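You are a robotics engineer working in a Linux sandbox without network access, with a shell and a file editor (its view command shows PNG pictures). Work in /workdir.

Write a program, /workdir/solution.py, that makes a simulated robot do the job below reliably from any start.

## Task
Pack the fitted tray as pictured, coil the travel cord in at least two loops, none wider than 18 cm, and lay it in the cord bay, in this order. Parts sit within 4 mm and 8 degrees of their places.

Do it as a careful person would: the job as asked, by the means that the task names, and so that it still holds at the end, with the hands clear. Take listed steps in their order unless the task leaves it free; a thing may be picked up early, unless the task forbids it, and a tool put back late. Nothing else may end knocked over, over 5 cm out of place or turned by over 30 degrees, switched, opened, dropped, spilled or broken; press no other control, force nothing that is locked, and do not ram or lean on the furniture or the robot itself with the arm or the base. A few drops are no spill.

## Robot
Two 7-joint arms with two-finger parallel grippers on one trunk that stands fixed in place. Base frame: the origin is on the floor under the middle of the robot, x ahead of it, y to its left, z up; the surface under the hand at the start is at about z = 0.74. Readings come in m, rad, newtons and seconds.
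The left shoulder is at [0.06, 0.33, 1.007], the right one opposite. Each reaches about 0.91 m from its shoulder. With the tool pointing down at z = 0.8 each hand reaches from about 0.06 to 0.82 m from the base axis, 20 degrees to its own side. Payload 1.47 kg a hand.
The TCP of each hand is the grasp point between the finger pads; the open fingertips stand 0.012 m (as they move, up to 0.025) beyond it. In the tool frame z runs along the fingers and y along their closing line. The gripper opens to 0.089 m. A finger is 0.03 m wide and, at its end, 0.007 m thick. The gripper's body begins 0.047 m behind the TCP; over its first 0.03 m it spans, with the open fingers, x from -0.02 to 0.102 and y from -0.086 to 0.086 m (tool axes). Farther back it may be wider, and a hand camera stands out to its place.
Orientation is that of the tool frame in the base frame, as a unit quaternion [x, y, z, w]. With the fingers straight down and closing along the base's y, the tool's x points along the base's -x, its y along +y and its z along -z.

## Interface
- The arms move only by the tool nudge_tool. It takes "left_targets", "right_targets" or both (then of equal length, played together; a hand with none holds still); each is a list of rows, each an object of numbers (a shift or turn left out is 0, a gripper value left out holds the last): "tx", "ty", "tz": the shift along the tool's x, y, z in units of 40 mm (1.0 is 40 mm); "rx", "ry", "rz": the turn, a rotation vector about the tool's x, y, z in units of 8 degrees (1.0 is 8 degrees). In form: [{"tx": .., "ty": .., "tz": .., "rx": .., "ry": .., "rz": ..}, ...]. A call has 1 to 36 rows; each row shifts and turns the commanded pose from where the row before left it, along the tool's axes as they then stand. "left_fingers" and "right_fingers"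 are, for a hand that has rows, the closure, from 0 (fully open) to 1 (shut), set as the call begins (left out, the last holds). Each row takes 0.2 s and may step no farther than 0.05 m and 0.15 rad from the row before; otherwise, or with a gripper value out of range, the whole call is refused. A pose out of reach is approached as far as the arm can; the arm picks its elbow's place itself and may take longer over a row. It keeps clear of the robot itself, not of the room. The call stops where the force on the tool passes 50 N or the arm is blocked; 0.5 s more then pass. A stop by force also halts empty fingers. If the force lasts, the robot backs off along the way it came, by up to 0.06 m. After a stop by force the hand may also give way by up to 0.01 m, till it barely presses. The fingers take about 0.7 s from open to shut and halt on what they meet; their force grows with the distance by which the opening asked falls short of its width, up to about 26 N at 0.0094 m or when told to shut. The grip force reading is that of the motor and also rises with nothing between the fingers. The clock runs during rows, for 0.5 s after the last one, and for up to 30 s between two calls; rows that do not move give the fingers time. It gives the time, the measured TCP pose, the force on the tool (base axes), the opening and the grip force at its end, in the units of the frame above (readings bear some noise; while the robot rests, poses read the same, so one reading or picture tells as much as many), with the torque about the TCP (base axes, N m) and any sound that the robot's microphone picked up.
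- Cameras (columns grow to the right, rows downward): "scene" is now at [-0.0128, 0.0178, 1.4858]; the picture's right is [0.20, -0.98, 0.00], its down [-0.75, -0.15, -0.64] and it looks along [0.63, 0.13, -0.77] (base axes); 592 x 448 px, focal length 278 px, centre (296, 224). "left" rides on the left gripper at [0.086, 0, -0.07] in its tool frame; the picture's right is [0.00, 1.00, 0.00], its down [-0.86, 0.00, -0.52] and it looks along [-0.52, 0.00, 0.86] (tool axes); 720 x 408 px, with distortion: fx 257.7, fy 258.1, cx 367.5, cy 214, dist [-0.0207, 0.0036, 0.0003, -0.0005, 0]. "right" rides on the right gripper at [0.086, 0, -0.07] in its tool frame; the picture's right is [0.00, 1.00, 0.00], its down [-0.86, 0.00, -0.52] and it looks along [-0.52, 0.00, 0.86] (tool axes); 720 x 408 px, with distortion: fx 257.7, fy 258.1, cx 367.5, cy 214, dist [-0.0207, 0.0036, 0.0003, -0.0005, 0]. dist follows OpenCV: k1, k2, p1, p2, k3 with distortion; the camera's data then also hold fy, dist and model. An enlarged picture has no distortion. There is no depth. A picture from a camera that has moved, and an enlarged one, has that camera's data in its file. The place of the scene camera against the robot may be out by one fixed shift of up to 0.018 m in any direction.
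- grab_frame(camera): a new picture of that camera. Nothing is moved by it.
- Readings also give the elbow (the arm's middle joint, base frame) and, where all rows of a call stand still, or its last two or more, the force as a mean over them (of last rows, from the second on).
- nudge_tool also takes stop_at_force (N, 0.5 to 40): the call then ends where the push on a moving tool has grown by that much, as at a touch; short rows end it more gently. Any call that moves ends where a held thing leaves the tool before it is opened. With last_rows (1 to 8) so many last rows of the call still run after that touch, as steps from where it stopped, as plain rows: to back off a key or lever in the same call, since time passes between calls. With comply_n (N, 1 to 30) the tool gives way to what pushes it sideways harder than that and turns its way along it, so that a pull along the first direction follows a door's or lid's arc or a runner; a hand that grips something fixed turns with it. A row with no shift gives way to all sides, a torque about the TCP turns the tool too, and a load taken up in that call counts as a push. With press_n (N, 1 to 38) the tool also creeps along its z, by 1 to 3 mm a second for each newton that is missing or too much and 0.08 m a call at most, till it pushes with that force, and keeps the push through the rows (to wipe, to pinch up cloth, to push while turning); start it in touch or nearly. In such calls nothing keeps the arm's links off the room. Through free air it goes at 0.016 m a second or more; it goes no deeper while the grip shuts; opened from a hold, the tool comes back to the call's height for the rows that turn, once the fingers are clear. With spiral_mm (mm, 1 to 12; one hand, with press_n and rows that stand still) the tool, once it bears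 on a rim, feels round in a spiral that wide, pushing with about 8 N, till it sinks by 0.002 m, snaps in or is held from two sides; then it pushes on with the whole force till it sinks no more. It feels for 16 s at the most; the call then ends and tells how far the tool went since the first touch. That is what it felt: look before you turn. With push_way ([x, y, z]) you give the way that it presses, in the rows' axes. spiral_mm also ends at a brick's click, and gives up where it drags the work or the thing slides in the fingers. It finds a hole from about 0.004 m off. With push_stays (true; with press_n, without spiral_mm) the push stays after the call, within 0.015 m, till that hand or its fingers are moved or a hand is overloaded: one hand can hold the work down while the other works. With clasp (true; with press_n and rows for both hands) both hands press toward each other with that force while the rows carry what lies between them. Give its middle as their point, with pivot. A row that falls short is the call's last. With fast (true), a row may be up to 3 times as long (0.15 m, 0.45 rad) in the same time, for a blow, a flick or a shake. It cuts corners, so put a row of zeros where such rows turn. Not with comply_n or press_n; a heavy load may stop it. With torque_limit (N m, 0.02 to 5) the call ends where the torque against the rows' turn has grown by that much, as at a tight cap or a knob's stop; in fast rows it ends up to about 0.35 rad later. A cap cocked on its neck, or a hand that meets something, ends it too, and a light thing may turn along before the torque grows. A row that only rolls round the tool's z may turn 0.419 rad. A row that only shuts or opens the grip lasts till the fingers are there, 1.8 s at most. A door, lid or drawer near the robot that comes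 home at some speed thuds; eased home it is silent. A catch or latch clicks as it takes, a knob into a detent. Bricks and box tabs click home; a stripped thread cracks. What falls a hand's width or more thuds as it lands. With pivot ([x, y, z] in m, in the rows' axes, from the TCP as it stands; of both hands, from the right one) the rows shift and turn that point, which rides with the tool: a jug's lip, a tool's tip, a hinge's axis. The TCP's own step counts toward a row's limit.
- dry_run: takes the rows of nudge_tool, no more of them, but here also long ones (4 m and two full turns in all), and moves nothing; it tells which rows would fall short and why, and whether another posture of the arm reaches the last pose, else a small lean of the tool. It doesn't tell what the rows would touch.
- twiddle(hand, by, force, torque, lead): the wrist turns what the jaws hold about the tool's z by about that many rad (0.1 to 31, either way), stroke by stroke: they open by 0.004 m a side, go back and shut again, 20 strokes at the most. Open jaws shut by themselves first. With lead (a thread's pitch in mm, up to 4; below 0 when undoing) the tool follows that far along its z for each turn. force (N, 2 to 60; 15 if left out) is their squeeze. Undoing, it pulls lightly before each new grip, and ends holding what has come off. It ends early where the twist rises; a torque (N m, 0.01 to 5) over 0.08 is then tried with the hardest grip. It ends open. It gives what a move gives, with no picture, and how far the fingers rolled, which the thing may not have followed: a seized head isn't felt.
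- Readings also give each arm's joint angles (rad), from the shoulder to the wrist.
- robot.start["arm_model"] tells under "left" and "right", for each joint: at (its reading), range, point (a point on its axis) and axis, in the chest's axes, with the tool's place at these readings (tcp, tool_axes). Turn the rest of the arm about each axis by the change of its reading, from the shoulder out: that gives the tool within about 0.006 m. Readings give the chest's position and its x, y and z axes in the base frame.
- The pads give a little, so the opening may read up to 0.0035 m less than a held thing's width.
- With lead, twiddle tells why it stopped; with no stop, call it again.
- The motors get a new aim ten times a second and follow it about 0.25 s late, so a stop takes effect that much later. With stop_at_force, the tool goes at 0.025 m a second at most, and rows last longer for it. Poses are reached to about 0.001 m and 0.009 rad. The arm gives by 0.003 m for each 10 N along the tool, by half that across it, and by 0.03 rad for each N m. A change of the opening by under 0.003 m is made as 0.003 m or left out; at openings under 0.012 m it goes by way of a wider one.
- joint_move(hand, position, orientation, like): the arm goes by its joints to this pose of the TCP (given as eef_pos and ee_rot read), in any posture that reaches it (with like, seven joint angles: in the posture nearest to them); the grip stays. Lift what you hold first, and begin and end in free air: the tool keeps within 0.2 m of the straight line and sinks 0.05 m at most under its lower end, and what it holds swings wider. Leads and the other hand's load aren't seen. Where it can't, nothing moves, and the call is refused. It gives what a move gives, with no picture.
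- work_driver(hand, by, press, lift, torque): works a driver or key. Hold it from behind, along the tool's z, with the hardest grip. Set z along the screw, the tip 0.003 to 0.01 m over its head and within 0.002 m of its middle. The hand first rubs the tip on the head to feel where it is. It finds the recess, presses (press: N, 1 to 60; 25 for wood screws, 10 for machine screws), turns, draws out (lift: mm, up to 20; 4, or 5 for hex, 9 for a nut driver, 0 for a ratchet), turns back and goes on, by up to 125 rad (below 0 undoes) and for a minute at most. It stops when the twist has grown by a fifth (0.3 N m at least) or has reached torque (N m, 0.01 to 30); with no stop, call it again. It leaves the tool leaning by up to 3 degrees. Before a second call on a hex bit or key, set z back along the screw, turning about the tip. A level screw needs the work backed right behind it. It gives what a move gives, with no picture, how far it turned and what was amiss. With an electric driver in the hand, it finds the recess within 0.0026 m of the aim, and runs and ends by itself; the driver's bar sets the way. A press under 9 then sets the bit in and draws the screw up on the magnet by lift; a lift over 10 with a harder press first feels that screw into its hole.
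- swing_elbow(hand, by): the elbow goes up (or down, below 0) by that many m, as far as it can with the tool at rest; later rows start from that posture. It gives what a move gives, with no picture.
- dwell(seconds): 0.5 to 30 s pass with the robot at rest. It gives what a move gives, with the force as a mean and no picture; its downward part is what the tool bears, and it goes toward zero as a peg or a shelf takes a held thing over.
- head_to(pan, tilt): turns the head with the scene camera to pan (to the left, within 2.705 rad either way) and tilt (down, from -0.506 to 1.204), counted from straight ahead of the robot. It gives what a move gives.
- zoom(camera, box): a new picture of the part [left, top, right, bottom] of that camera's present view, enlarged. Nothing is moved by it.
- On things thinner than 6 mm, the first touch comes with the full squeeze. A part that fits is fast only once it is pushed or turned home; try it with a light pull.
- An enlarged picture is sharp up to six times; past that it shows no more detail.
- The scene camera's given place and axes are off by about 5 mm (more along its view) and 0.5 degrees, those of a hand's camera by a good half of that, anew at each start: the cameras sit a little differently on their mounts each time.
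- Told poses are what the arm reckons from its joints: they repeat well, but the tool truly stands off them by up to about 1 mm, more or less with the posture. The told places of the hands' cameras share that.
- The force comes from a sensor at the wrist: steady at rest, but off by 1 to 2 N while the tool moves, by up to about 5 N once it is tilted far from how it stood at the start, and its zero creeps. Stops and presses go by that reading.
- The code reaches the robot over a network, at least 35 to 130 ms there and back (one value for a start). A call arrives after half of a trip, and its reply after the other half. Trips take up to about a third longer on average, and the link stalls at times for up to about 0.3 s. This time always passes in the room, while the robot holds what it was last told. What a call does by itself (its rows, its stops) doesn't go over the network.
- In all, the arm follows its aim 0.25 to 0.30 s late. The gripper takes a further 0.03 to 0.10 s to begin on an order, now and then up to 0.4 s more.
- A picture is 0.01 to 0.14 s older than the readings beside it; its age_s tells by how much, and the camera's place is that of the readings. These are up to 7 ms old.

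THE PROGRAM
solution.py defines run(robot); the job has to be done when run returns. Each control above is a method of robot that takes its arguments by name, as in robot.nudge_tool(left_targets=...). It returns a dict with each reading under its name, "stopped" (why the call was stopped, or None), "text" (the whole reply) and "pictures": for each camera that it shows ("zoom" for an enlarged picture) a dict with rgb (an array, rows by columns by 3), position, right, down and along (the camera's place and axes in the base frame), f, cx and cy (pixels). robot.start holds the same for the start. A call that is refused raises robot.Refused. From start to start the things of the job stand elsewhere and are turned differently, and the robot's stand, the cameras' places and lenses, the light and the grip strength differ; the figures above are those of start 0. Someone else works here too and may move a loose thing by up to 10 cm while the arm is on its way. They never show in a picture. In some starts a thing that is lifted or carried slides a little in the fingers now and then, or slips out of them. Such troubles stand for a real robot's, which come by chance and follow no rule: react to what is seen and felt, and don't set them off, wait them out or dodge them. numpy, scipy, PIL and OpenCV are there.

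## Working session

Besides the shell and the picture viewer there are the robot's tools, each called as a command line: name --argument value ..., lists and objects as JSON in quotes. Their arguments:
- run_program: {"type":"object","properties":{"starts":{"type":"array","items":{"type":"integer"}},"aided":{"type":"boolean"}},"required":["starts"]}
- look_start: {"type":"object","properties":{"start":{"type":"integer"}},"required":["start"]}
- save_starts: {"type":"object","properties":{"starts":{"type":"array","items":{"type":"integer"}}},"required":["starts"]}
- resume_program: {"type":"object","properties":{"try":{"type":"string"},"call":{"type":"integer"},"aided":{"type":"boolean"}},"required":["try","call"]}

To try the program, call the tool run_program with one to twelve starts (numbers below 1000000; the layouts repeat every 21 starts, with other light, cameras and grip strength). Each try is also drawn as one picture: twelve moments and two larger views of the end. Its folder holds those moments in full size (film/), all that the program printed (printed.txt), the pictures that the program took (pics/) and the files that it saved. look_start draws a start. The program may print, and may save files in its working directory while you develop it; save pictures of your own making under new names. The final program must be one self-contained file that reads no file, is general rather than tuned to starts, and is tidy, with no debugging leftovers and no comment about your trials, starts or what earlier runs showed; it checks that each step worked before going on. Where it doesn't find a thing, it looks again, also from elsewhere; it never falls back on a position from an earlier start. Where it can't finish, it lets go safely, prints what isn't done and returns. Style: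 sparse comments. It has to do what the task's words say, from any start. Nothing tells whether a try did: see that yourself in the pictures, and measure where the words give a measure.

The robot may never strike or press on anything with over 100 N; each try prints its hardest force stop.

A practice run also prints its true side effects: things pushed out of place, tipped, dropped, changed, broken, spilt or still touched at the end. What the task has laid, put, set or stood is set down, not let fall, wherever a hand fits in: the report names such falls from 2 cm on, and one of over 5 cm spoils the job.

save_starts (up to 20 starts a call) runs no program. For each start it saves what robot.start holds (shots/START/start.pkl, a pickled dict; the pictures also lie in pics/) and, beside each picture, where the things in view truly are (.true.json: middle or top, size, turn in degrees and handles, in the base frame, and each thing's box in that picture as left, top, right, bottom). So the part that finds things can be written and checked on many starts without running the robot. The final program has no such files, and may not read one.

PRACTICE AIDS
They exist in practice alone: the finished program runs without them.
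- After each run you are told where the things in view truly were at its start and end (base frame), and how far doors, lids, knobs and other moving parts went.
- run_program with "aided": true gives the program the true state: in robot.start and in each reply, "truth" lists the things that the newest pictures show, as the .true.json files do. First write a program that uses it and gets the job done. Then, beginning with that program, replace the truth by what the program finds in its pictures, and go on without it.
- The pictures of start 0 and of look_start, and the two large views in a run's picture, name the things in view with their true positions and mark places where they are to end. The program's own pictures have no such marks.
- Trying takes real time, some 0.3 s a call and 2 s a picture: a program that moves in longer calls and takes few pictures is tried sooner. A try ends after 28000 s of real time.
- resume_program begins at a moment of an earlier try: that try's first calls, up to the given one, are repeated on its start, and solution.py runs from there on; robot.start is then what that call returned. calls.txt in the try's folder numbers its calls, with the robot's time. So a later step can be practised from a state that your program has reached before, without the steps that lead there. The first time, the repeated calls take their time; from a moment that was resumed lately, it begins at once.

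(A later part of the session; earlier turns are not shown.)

View /tmp/a.png

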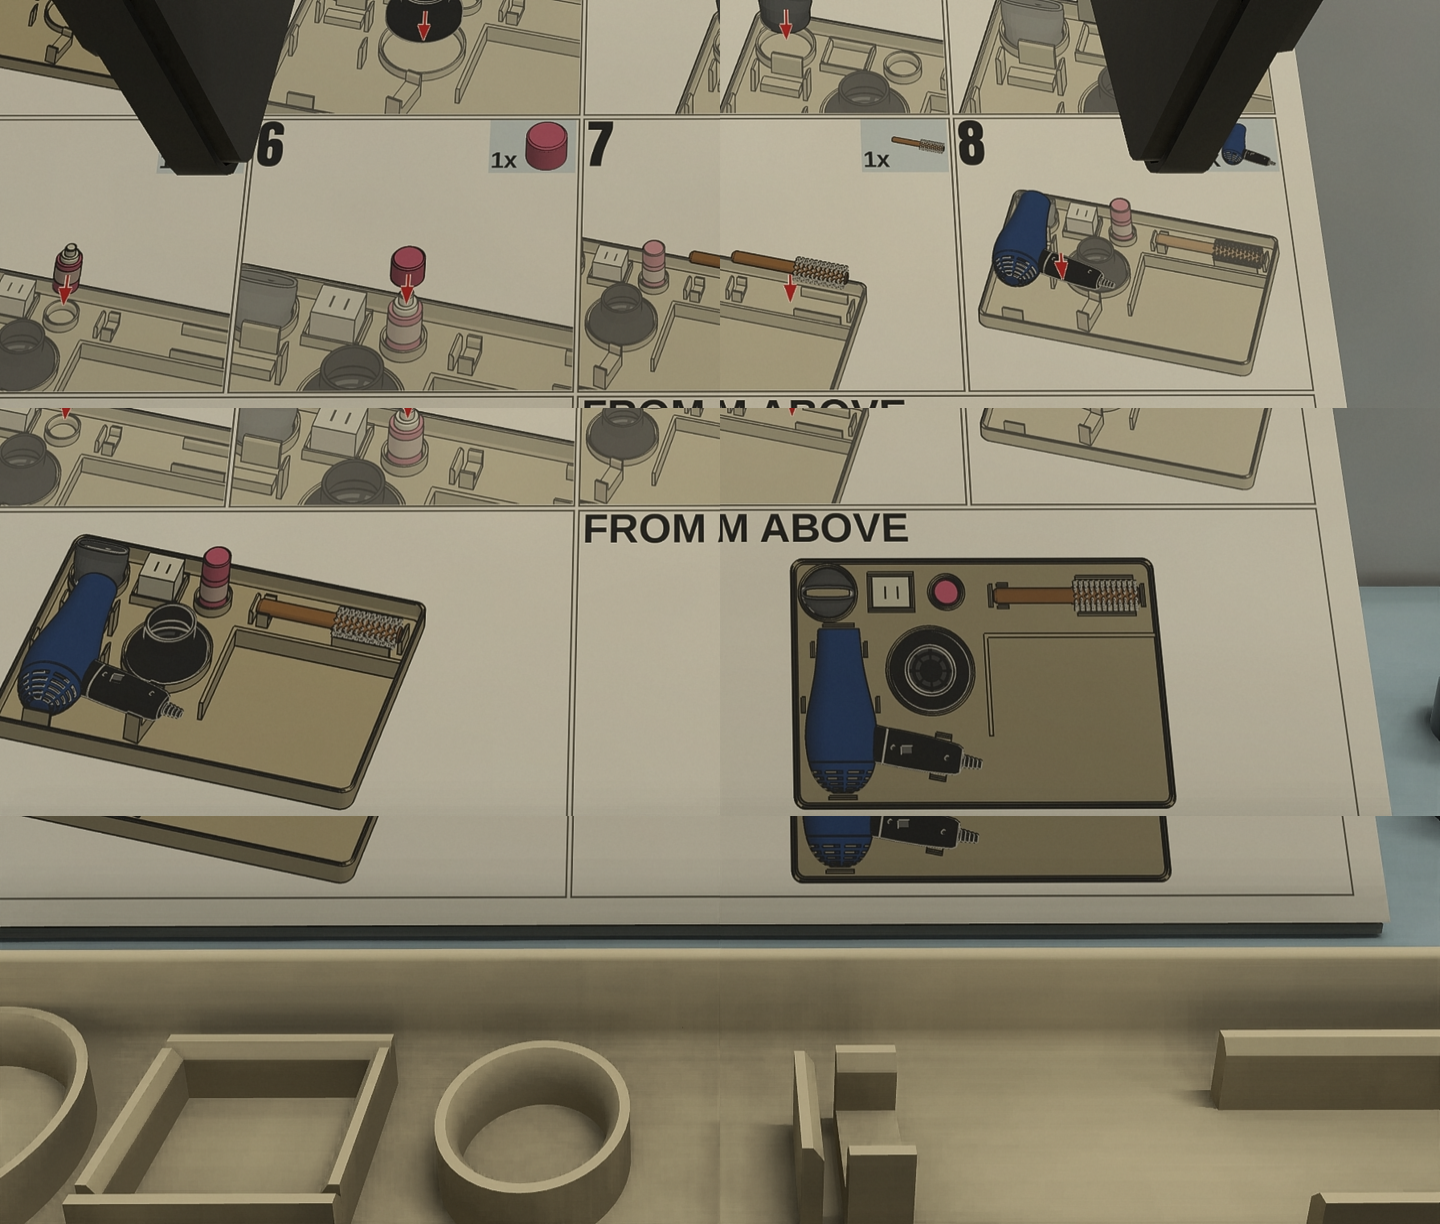

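View /workdir/runs/004_start0/pics/012_zoom.png

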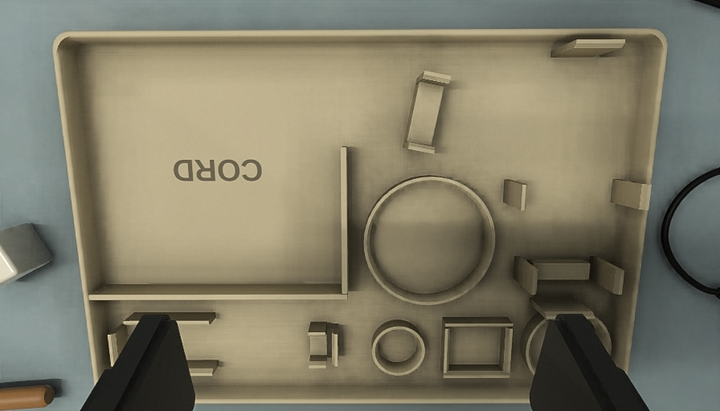

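View /workdir/runs/004_start0/pics/015_zoom.png

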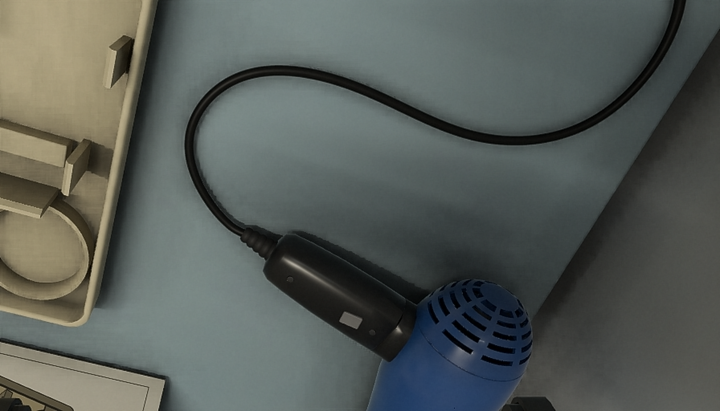

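View /workdir/runs/004_start0/pics/014_left.png

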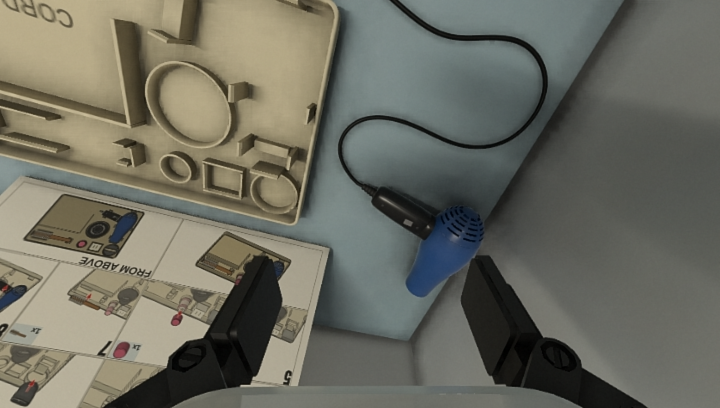

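```bash
cd /workdir; which gcc cc g++ clang; python3 -c "
import numpy,scipy,cv2,PIL;print(numpy.__version__,scipy.__version__,cv2.__version__)
import pkgutil;print(sorted(m.name for m in pkgutil.iter_modules() if 'site-packages' in str(m.module_finder)))"; python3 -c "
import cv2,glob,numpy as np,pickle
im=[cv2.resize(pickle.load(open(f'shots/{s}/start.pkl','rb'))['pictures']['right']['rgb'][::-1,::-1,::-1],(480,272),interpolation=cv2.INTER_AREA) for s in range(20)]
cv2.imwrite('/tmp/a.png',np.vstack([np.hstack(im[i:i+4]) for i in range(0,20,4)]))
"
```

```text
2.3.5 1.16.1 4.12.0
['OpenGL', 'PIL', 'absl', 'etils', 'fsspec', 'glfw', 'importlib_resources', 'mujoco', 'numpy', 'scipy', 'typing_extensions', 'zipp']
which: no gcc in (/usr/local/sbin:/usr/local/bin:/usr/sbin:/usr/bin:/sbin:/bin)
which: no cc in (/usr/local/sbin:/usr/local/bin:/usr/sbin:/usr/bin:/sbin:/bin)
which: no g++ in (/usr/local/sbin:/usr/local/bin:/usr/sbin:/usr/bin:/sbin:/bin)
which: no clang in (/usr/local/sbin:/usr/local/bin:/usr/sbin:/usr/bin:/sbin:/bin)
```

View /tmp/a.png

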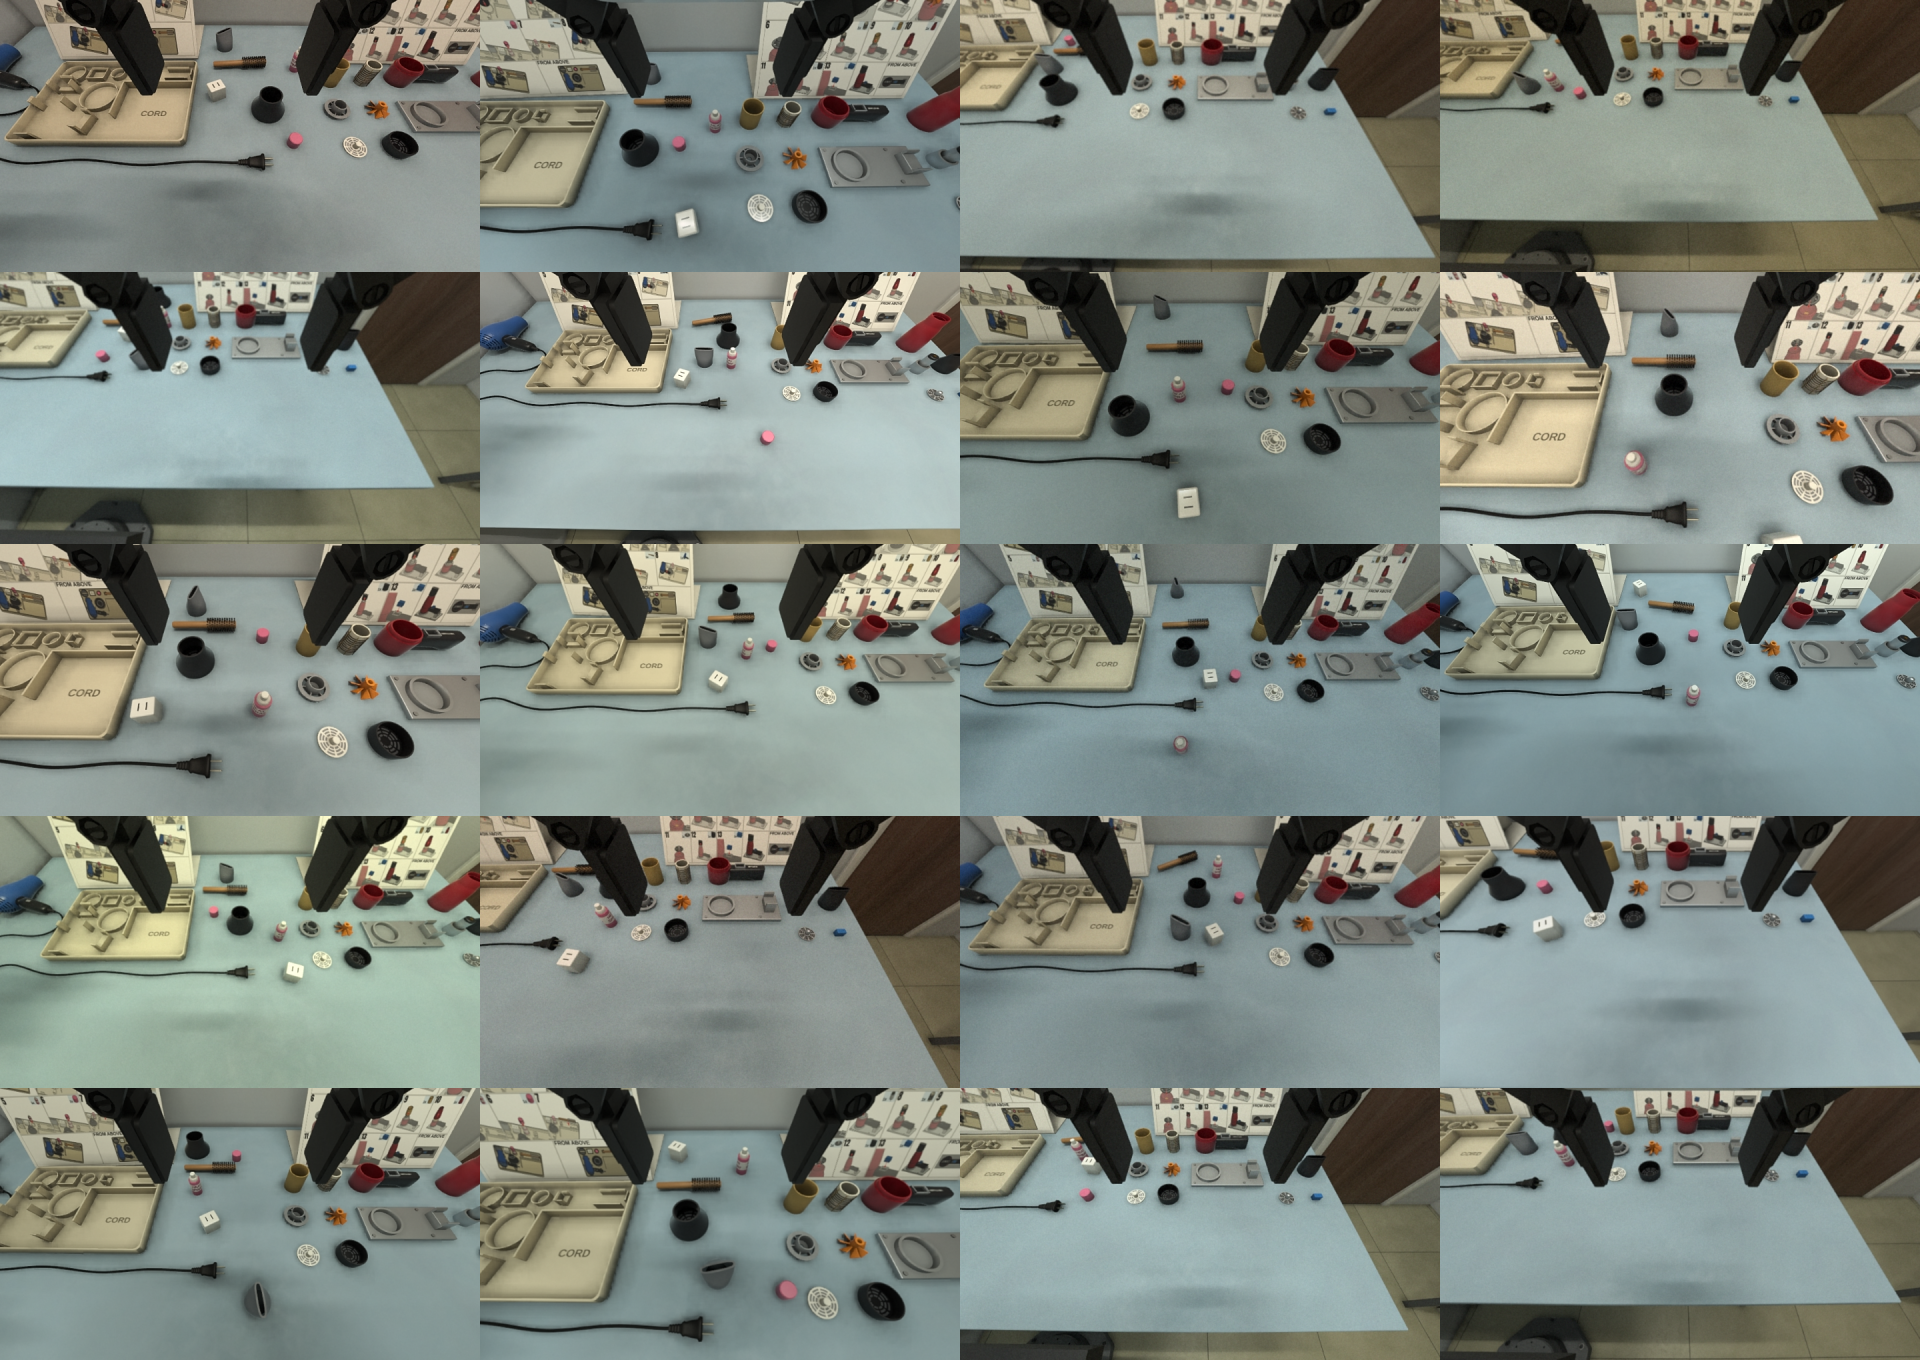

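```bash
cd /workdir; cat > dev/kin.py <<'E'
import numpy as np
from scipy.spatial.transform import Rotation as Rot
def axis_turn(a, t):
    K = np.array([[0, -a[2], a[1]], [a[2], 0, -a[0]], [-a[1], a[0], 0]])
    return np.eye(3) + np.sin(t) * K + (1 - np.cos(t)) * K @ K
class Chain:
    def __init__(s, start, h):
        m = start['arm_model'][h]; c = np.array(start['chest position'])
        s.at = np.array(m['at']); s.lo, s.hi = np.array(m['range']).T
        s.pt = np.array(m['point']) + c; s.ax = np.array(m['axis']); s.ax /= np.linalg.norm(s.ax, axis=1)[:, None]
        s.tcp = np.array(m['tcp']) + c; s.R = np.array(m['tool_axes']).T
    def fk(s, q):
        R = np.eye(3); t = np.zeros(3); P = []; A = []
        for i in range(7):
            p = R @ s.pt[i] + t; a = R @ s.ax[i]; P.append(p); A.append(a)
            T = axis_turn(a, q[i] - s.at[i]); R = T @ R; t = T @ (t - p) + p
        return R @ s.tcp + t, R @ s.R, np.array(P), np.array(A)
E
python3 -c "
import sys;sys.path.insert(0,'dev')
from kin import *;import pickle
np.set_printoptions(precision=4,suppress=True)
for s in (0,1):
  d=pickle.load(open(f'shots/{s}/start.pkl','rb'))
  for h in ('left','right'):
    c=Chain(d,h); p,R,P,A=c.fk(np.zeros(7)); print(h,p,R.T.tolist() and R.T.round(3).tolist()); print(np.c_[P,A])
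"
```

```text
left [-0.041   0.33    1.8893] [[-1.0, -0.0, 0.0], [0.0, -1.0, -0.0], [0.0, -0.0, 1.0]]
[[ 0.0599  0.3301  1.007   0.      0.     -1.    ]
 [ 0.0599  0.3301  1.007   0.0001  1.      0.    ]
 [ 0.0599  0.3301  1.3    -0.0001  0.0001 -1.    ]
 [ 0.1124  0.33    1.3    -0.      1.      0.    ]
 [ 0.0349  0.3301  1.6425 -0.      0.0001 -1.    ]
 [ 0.0349  0.3301  1.6425 -0.0001  1.      0.0001]
 [-0.0411  0.33    1.7395 -0.0001  0.0001 -1.    ]]
right [-0.0413 -0.3299  1.8893] [[-1.0, 0.0, -0.0], [-0.0, -1.0, 0.0], [-0.0, 0.0, 1.0]]
[[ 0.0599 -0.3299  1.007   0.      0.      1.    ]
 [ 0.0599 -0.3299  1.007  -0.      1.      0.    ]
 [ 0.0598 -0.3299  1.3001 -0.0001  0.      1.    ]
 [ 0.1124 -0.3298  1.3     0.0001  1.     -0.0001]
 [ 0.0348 -0.3298  1.6425 -0.0001  0.0002  1.    ]
 [ 0.0348 -0.3298  1.6425  0.      1.     -0.0002]
 [-0.0412 -0.3298  1.7395 -0.      0.0001  1.    ]]
left [-0.0411  0.33    1.8891] [[-1.0, 0.0, -0.0], [-0.0, -1.0, -0.0], [-0.0, -0.0, 1.0]]
[[ 0.0601  0.33    1.0069  0.      0.     -1.    ]
 [ 0.0601  0.33    1.0069 -0.      1.      0.    ]
 [ 0.0601  0.33    1.2999  0.0001 -0.     -1.    ]
 [ 0.1125  0.33    1.2999  0.      1.      0.    ]
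 [ 0.0351  0.33    1.6424  0.0001  0.     -1.    ]
 [ 0.0351  0.33    1.6424  0.      1.      0.    ]
 [-0.041   0.33    1.7393  0.      0.     -1.    ]]
right [-0.041  -0.3299  1.8891] [[-1.0, 0.0, -0.0], [-0.0, -1.0, -0.0], [-0.0, -0.0, 1.0]]
[[ 0.0601 -0.33    1.0069  0.      0.      1.    ]
 [ 0.0601 -0.33    1.0069 -0.0001  1.      0.    ]
 [ 0.0601 -0.33    1.2999 -0.     -0.      1.    ]
 [ 0.1126 -0.33    1.2999  0.      1.      0.    ]
 [ 0.0351 -0.33    1.6424  0.     -0.      1.    ]
 [ 0.0351 -0.33    1.6424  0.0001  1.      0.0001]
 [-0.041  -0.3299  1.7393 -0.     -0.0001  1.    ]]
```

```bash
cd /workdir; cat > dev/base.py <<'E'
import numpy as np, cv2, pickle
from scipy.spatial.transform import Rotation as Rot

def aim(yaw=0.0, pitch=0.0, roll=0.0):
    """tool leaning forward by pitch toward heading yaw, camera on the far side when roll is 0"""
    return Rot.from_euler('ZYZ', [yaw, -pitch, roll]).as_matrix() @ np.diag([1., -1., -1.])

class Chain:
    def __init__(s, start, h):
        m = start['arm_model'][h]; c = np.array(start['chest position'])
        s.at = np.array(m['at']); s.lo, s.hi = np.array(m['range']).T
        s.pt = np.array(m['point']) + c; s.ax = np.array(m['axis']); s.ax /= np.linalg.norm(s.ax, axis=1)[:, None]
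        s.tcp = np.array(m['tcp']) + c; s.R = Rot.from_matrix(np.array(m['tool_axes']).T).as_matrix()
        s.K = np.array([np.cross(np.eye(3), a) for a in s.ax]); s.sign = np.sign(s.ax[0, 2])
    def fk(s, q):
        q = np.atleast_2d(q); n = len(q)
        R = np.tile(np.eye(3), (n, 1, 1)); t = np.zeros((n, 3)); P = np.zeros((n, 7, 3)); A = np.zeros((n, 7, 3))
        for i in range(7):
            P[:, i] = R @ s.pt[i] + t; A[:, i] = R @ s.ax[i]
            d = (q[:, i] - s.at[i])[:, None, None]
            R = R @ (np.eye(3) + np.sin(d) * s.K[i] + (1 - np.cos(d)) * (s.K[i] @ s.K[i]))
            t = P[:, i] - R @ s.pt[i]
        return R @ s.tcp + t, R @ s.R, P, A
    def ik(s, p, R, q=None, iters=60):
        p = np.atleast_2d(p); R = R.reshape(-1, 3, 3); n = len(p)
        if q is None:
            d = p - s.pt[0]; head = np.arctan2(d[:, 1], d[:, 0])
            q = np.tile([0, 0.3, 0, 1.5, 0, 1.3, 0.], (n, 1)); q[:, 0] = s.sign * head
            _, R0, _, A = s.fk(q)
            q[:, 6] = np.arctan2(np.einsum('ni,ni->n', np.cross(R0[:, :, 0], R[:, :, 0]), A[:, 6]), np.einsum('ni,ni->n', R0[:, :, 0], R[:, :, 0]))
        q = np.array(np.broadcast_to(q, (n, 7)))
        for it in range(iters):
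            t, Q, P, A = s.fk(q)
            e = np.c_[p - t, 0.3 * Rot.from_matrix(R @ Q.transpose(0, 2, 1)).as_rotvec()]
            J = np.concatenate([np.cross(A, t[:, None] - P), 0.3 * A], 2).transpose(0, 2, 1)
            z = np.zeros((n, 7)); z[:, 2] = -0.3 * q[:, 2] * (it < iters - 8)
            w = np.linalg.solve(J @ J.transpose(0, 2, 1) + 4e-4 * np.eye(6), (e - np.einsum('nij,nj->ni', J, z))[..., None])
            dq = z + (J.transpose(0, 2, 1) @ w)[..., 0]
            dq *= np.minimum(1, 0.4 / (np.abs(dq).max(1) + 1e-9))[:, None]
            q = np.clip(q + dq, s.lo + 0.05, s.hi - 0.05)
        return q, np.linalg.norm(e, axis=1)

class Bot:
    def __init__(s, robot):
        s.r = robot; s.last = robot.start; s.n = 0; s.pics = []
        s.ch = {h: Chain(robot.start, h) for h in ('left', 'right')}
    def pose(s, h):
        return np.array(s.last[h+'_eef_pos']), Rot.from_quat(s.last[h+'_ee_rot']).as_matrix()
    def rows(s, p, R, q, Q, step=0.04, turn=0.13, n=None):
        rv = Rot.from_matrix(R.T @ Q).as_rotvec()
        n = n or max(1, int(np.ceil(max(np.linalg.norm(q-p)/step, np.linalg.norm(rv)/turn))))
        out = []
        for i in range(n):
            Ri = R @ Rot.from_rotvec(rv*i/n).as_matrix()
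            d = Ri.T @ (q-p)/n/0.04; w = np.degrees(rv/n)/8
            out.append(dict(tx=d[0], ty=d[1], tz=d[2], rx=w[0], ry=w[1], rz=w[2]))
        return [{k: float(v) for k, v in r.items()} for r in out]
    def report(s, h, q, Q):
        p, R = s.pose(h)
        print(h, 'to', np.round(q,3), 'err mm', np.round((p-q)*1000,1), 'deg', np.round(np.degrees(Rot.from_matrix(R.T@Q).magnitude()),2), s.last['stopped'], 't', s.last['time'], np.round(s.last[h+'_joint angles'],2))
    def move(s, h, q, Q=None, fingers=None, step=0.04, **kw):
        p, R = s.pose(h); q = np.array(q, float)
        Q = R if Q is None else Q
        rows = s.rows(p, R, q, Q, step)
        for i in range(0, len(rows), 36):
            a = {h+'_targets': rows[i:i+36]}
            if fingers is not None: a[h+'_fingers'] = fingers
            s.last = s.r.nudge_tool(**a, **kw)
            if s.last['stopped']: break
        s.report(h, q, Q)
        return s.last
    def jump(s, h, p, R):
        p = np.array(p, float)
        q, e = s.ch[h].ik(p, R)
        if e[0] > 0.002: print('no ik', h, p, e); return False
        try:
            s.last = s.r.joint_move(hand=h, position=[float(v) for v in p], orientation=[float(v) for v in Rot.from_matrix(R).as_quat()], like=[float(v) for v in q[0]])
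        except s.r.Refused as x:
            print('refused', x); return False
        s.report(h, p, R); return True
    def fingers(s, h, c):
        s.last = s.r.nudge_tool(**{h+'_targets': [{}], h+'_fingers': c})
        print(h, 'gap', s.last[h+'_finger_gap'], 'force', s.last[h+'_gripper_force'], 't', s.last['time'])
    def snap(s, h, tag, box=None):
        r = s.r.zoom(camera=h, box=[int(v) for v in box]) if box is not None else s.r.grab_frame(camera=h)
        pic = dict(r['pictures']['zoom' if box is not None else h])
        pic['tag'] = tag; pic['hand'] = h; pic['box'] = box
        if h != 'scene': pic['tcp'], pic['R'] = s.pose(h); pic['gap'] = s.last[h+'_finger_gap']
        s.pics.append(pic); return pic
    def close_up(s, h, tag, point, size):
        p, R = s.pose(h)
        c = R.T @ (np.array(point) - p) - [0.086, 0, -0.07]
        z = c @ [-0.516, 0, 0.8565]; u = 367.5 + 257.7 * c[1] / z; v = 214 + 258.1 * (c @ [-0.8565, 0, -0.516]) / z
        hh = np.clip(257.7 * size / z / 2, 34, 204); w = hh * 720 / 408
        u = np.clip(u, w, 720 - w); v = np.clip(v, hh, 408 - hh)
        return s.snap(h, tag, [u - w, v - hh, u + w, v + hh])
    def dump(s):
        pickle.dump(s.pics, open('pics.pkl', 'wb'))
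def truth(robot):
    return {t['name']: t for t in robot.start['truth']}
E
cat dev/base.py > solution.py; cat >> solution.py <<'E'

def run(robot):
    b = Bot(robot)
    T = truth(robot); tray = np.array(T['fitted tray']['centre'])
    for h, y in (('left', 0.2), ('right', -0.25)):
        b.jump(h, [0.38, y, 1.0], aim(0, 0.2))
        for c in (0, 0.5, 1):
            b.fingers(h, c)
            b.snap(h, f'fingers{c}')
            b.snap(h, f'fingers{c}z', [187, 204, 547, 408])
        b.fingers(h, 0)
    def view(h, tag, target, dist, R, size):
        target = np.array(target)
        p = target - R @ (np.array([0.086, 0, -0.07]) + dist * np.array([-0.44, 0, 0.898]))
        if b.jump(h, p, R): b.close_up(h, tag, target, size)
    c = tray * [1, 1, 0] + [0, 0, 0.755]
    b.jump('right', [0.3, -0.45, 1.05], aim(0, 0.2))
    for R in (aim(0, 0.5), aim(0, 0.0), aim(-0.4, 0.2, 1.6), aim(-0.4, 0.2, -1.2), aim(0, 0.1, 2.7), aim(0, 0.9)):
        view('left', 'tray', c, 0.3, R, 0.34)
    b.jump('left', [0.38, 0.25, 1.05], aim(0, 0.2))
    for R in (aim(0.6, 0.5), aim(0.6, 0.45, 1.2), aim(0.6, 0.45, -1.2), aim(0.6, 0.3, 2.8)):
        view('right', 'tray', c - [0.02, 0.04, 0], 0.3, R, 0.36)
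    b.dump()
E
```

```text
(no output)
```

run_program --starts '[0]' --aided true

```text
start 0: the program ran to its end; ended at 50 s after 42 calls; force stops 0; side effects: none; picture: runs/005_start0/film.png
truly, at the start (base frame, m): blue travel dryer middle [0.731, 0.453, 0.761], turned -92.0 degrees; diffuser bowl middle [0.6, -0.26, 0.768], turned -70.0 degrees; styling nozzle middle [0.854, -0.149, 0.767], turned 129.0 degrees; plug adapter middle [0.645, -0.136, 0.76], turned -63.0 degrees; heat spray middle [0.748, -0.352, 0.775], turned 129.0 degrees; round brush middle [0.758, -0.195, 0.755], turned -85.0 degrees; heat spray cap middle [0.511, -0.308, 0.752], turned -66.0 degrees; travel cord middle [0.511, 0.258, 0.743]; cord bay top [0.586, 0.012, 0.745], turned -90.0 degrees; travel dryer plug middle [0.465, -0.223, 0.748], turned -180.0 degrees; lint filter middle [0.5, -0.44, 0.749], turned -90.0 degrees; motor carrier middle [0.6, -0.43, 0.752], turned -90.0 degrees; fitted tray middle [0.625, 0.11, 0.762], turned -90.0 degrees; filter cap middle [0.5, -0.53, 0.752], turned -90.0 degrees; mica sleeve middle [0.7, -0.44, 0.771], turned -90.0 degrees
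truly, at the end (base frame, m): blue travel dryer middle [0.731, 0.453, 0.761], turned -92.0 degrees; diffuser bowl middle [0.6, -0.26, 0.768], turned -70.0 degrees; styling nozzle middle [0.854, -0.149, 0.767], turned 129.0 degrees; plug adapter middle [0.645, -0.136, 0.76], turned -63.0 degrees; heat spray middle [0.748, -0.352, 0.775], turned 129.0 degrees; round brush middle [0.758, -0.195, 0.755], turned -85.0 degrees; heat spray cap middle [0.511, -0.308, 0.752], turned -66.0 degrees; travel cord middle [0.511, 0.258, 0.743]; cord bay top [0.586, 0.012, 0.745], turned -90.0 degrees; fitted tray middle [0.625, 0.11, 0.762], turned -90.0 degrees; travel dryer plug middle [0.465, -0.223, 0.748], turned -180.0 degrees; packing leaflet middle [0.888, 0.14, 0.873], turned -90.0 degrees
left to [0.38 0.2  1.  ] err mm [0.1 0.2 0.5] deg 0.19 None t 4.1 [ 0.43 -0.6   0.    2.53 -0.1   1.03  0.48]
left gap 0.0889 force 0.1 t 4.9
left gap 0.0444 force 0.0 t 6.3
left gap 0.0 force 20.8 t 7.7
left gap 0.0889 force 0.0 t 9.3
right to [ 0.38 -0.25  1.  ] err mm [-0.4 -0.1 -0.3] deg 0.4 None t 13.1 [ 0.27 -0.67  0.01  2.58 -0.06  1.04  0.3 ]
right gap 0.0889 force 0.1 t 13.9
right gap 0.0441 force 0.1 t 15.3
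right gap 0.0 force 20.0 t 16.7
right gap 0.0889 force 0.0 t 18.3
right to [ 0.3  -0.45  1.05] err mm [-0.5  0.2  0.5] deg 0.36 None t 20.1 [-0.52 -0.9  -0.02  2.56  0.09  1.32 -0.55]
left to [0.57  0.11  0.952] err mm [-0.4 -0.1 -0.5] deg 0.42 None t 21.6 [ 0.42  0.05  0.03  2.19 -0.45  0.49  0.8 ]
left to [0.671 0.11  0.954] err mm [-0.1 -0.1 -0.2] deg 0.11 None t 23.7 [ 0.34  0.66  0.01  1.14 -0.01  1.34  0.35]
left to [0.605 0.168 0.95 ] err mm [-0.3  0.6  0. ] deg 0.12 None t 25.9 [ 0.31  0.2  -0.04  1.9   0.04  0.84  1.45]
left to [0.587 0.08  0.954] err mm [0.2 0.1 0.5] deg 0.16 None t 29.7 [ 0.44  0.25  0.    1.83 -0.01  0.87 -1.14]
no ik left [0.56371366 0.12965947 0.94925203] [0.02806375]
left to [0.497 0.11  0.915] err mm [0.2 0.1 0.3] deg 0.21 None t 34.3 [ 0.61 -0.09 -0.09  2.5  -1.78  0.42  2.14]
left to [0.38 0.25 1.05] err mm [-0.5 -0.2  0.3] deg 0.36 None t 37.2 [ 0.29 -0.68 -0.    2.45 -0.06  1.18  0.3 ]
right to [0.559 0.039 0.952] err mm [-0.7  0.8 -0.3] deg 0.24 None t 39.5 [ 0.62  0.23  0.02  2.   -0.07  0.41  0.1 ]
right to [0.522 0.065 0.942] err mm [ 0.2  0.1 -0.1] deg 0.17 None t 41.6 [ 0.7   0.22  0.01  2.02 -0.12  0.46 -0.99]
right to [ 0.57  -0.006  0.942] err mm [ 0.1 -0.1  0.1] deg 0.23 None t 44.9 [ 0.61  0.21 -0.05  2.03  0.05  0.46  1.13]
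right to [0.513 0.026 0.933] err mm [ 0.4 -0.1 -0.2] deg 0.15 None t 50.1 [ 0.62  0.2   0.05  2.   -0.05  0.65 -2.7 ]
```

```bash
cd /workdir; cat > dev/mont.py <<'E'
import sys,pickle,cv2,numpy as np
def mont(ims,cols,out='/tmp/a.png',size=None):
    h=max(i.shape[0] for i in ims); w=max(i.shape[1] for i in ims)
    ims=[cv2.copyMakeBorder(np.ascontiguousarray(i),0,h-i.shape[0],0,w-i.shape[1],cv2.BORDER_CONSTANT) for i in ims]
    if size: ims=[cv2.resize(i,(size,int(h*size/w)),interpolation=cv2.INTER_AREA) for i in ims]
    while len(ims)%cols: ims.append(ims[0]*0)
    cv2.imwrite(out,np.vstack([np.hstack(ims[i:i+cols]) for i in range(0,len(ims),cols)])[...,::-1])
if __name__=='__main__':
    P=pickle.load(open(sys.argv[1]+'/pics.pkl','rb'))
    sel=eval(sys.argv[2]); 
    if isinstance(sel,str): sel=[i for i,p in enumerate(P) if p['tag'].startswith(sel)]
    print([(i,P[i]['tag']) for i in sel])
    mont([P[i]['rgb'] for i in sel],int(sys.argv[3]),size=int(sys.argv[4]) if len(sys.argv)>4 else None)
E
ls runs/005_start0; python3 dev/mont.py runs/005_start0 "[1,3,5,7,9,11]" 2
```

```text
calls.txt
film
film.png
pics
pics.pkl
printed.txt
solution.py
[(1, 'fingers0z'), (3, 'fingers0.5z'), (5, 'fingers1z'), (7, 'fingers0z'), (9, 'fingers0.5z'), (11, 'fingers1z')]
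```

View /tmp/a.png

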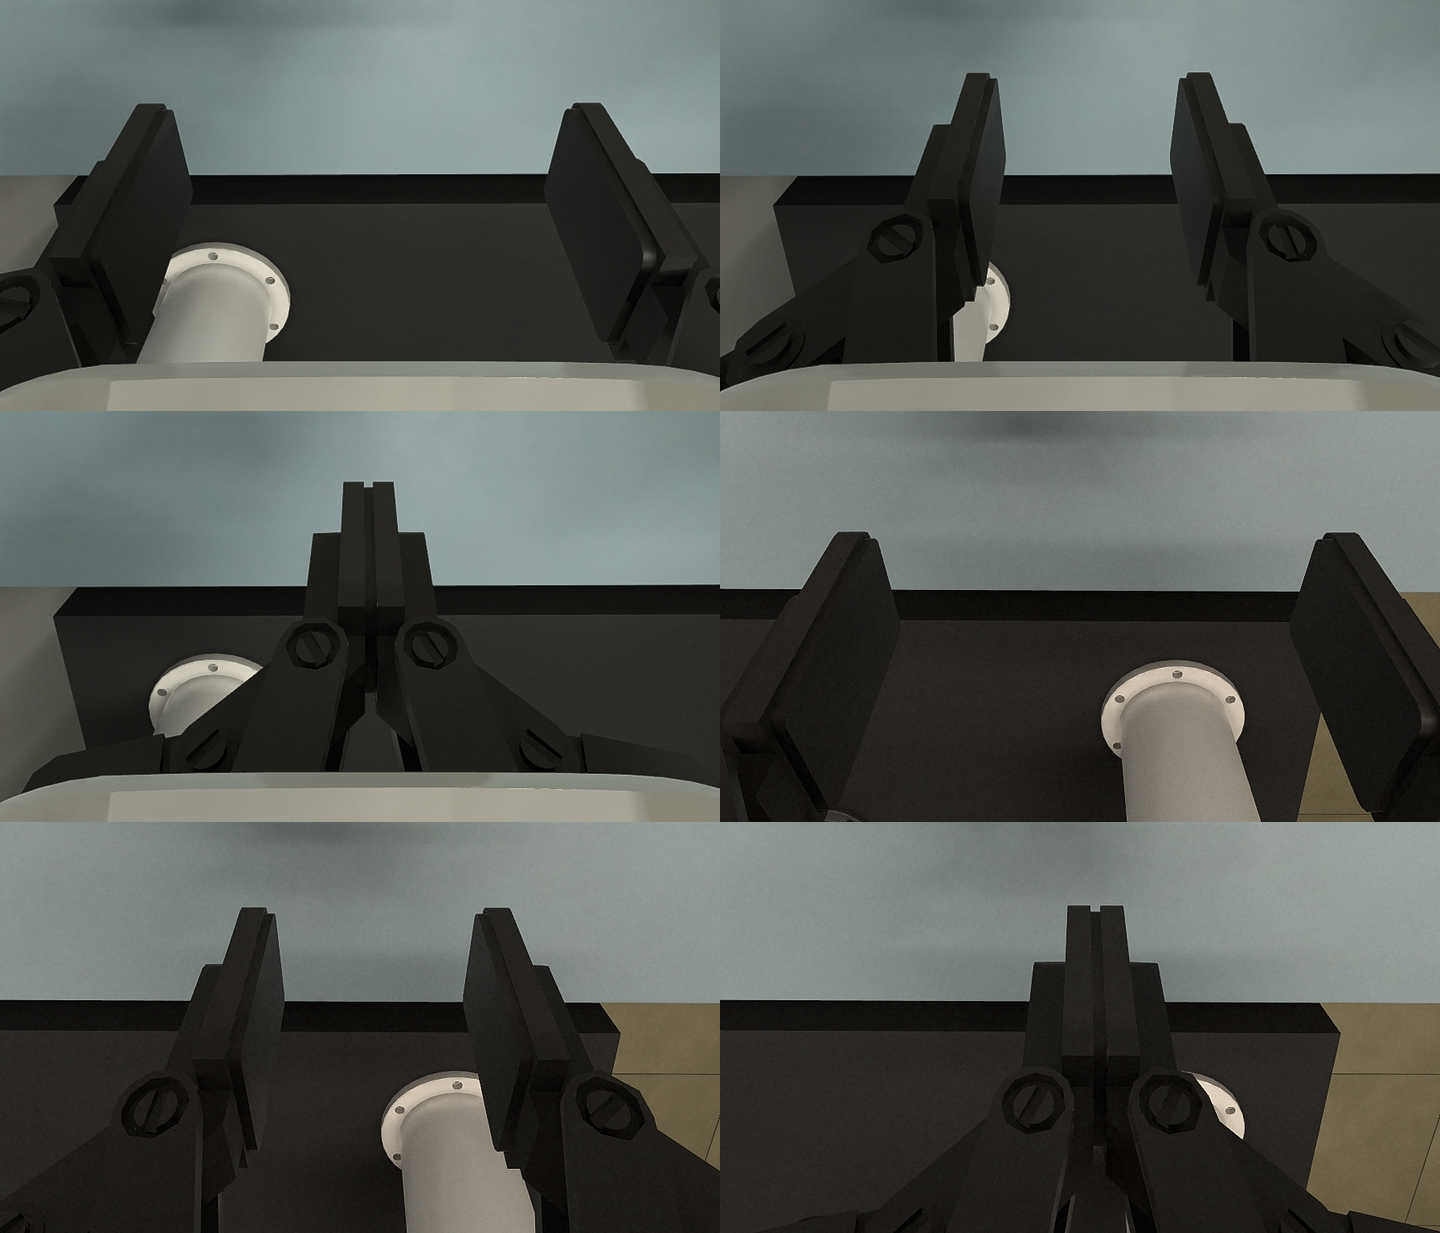

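```bash
cd /workdir; python3 dev/mont.py runs/005_start0 "[12,13,14,15,16,17,18,20]" 2
```

```text
[(12, 'tray'), (13, 'tray'), (14, 'tray'), (15, 'tray'), (16, 'tray'), (17, 'tray'), (18, 'tray'), (20, 'tray')]
```

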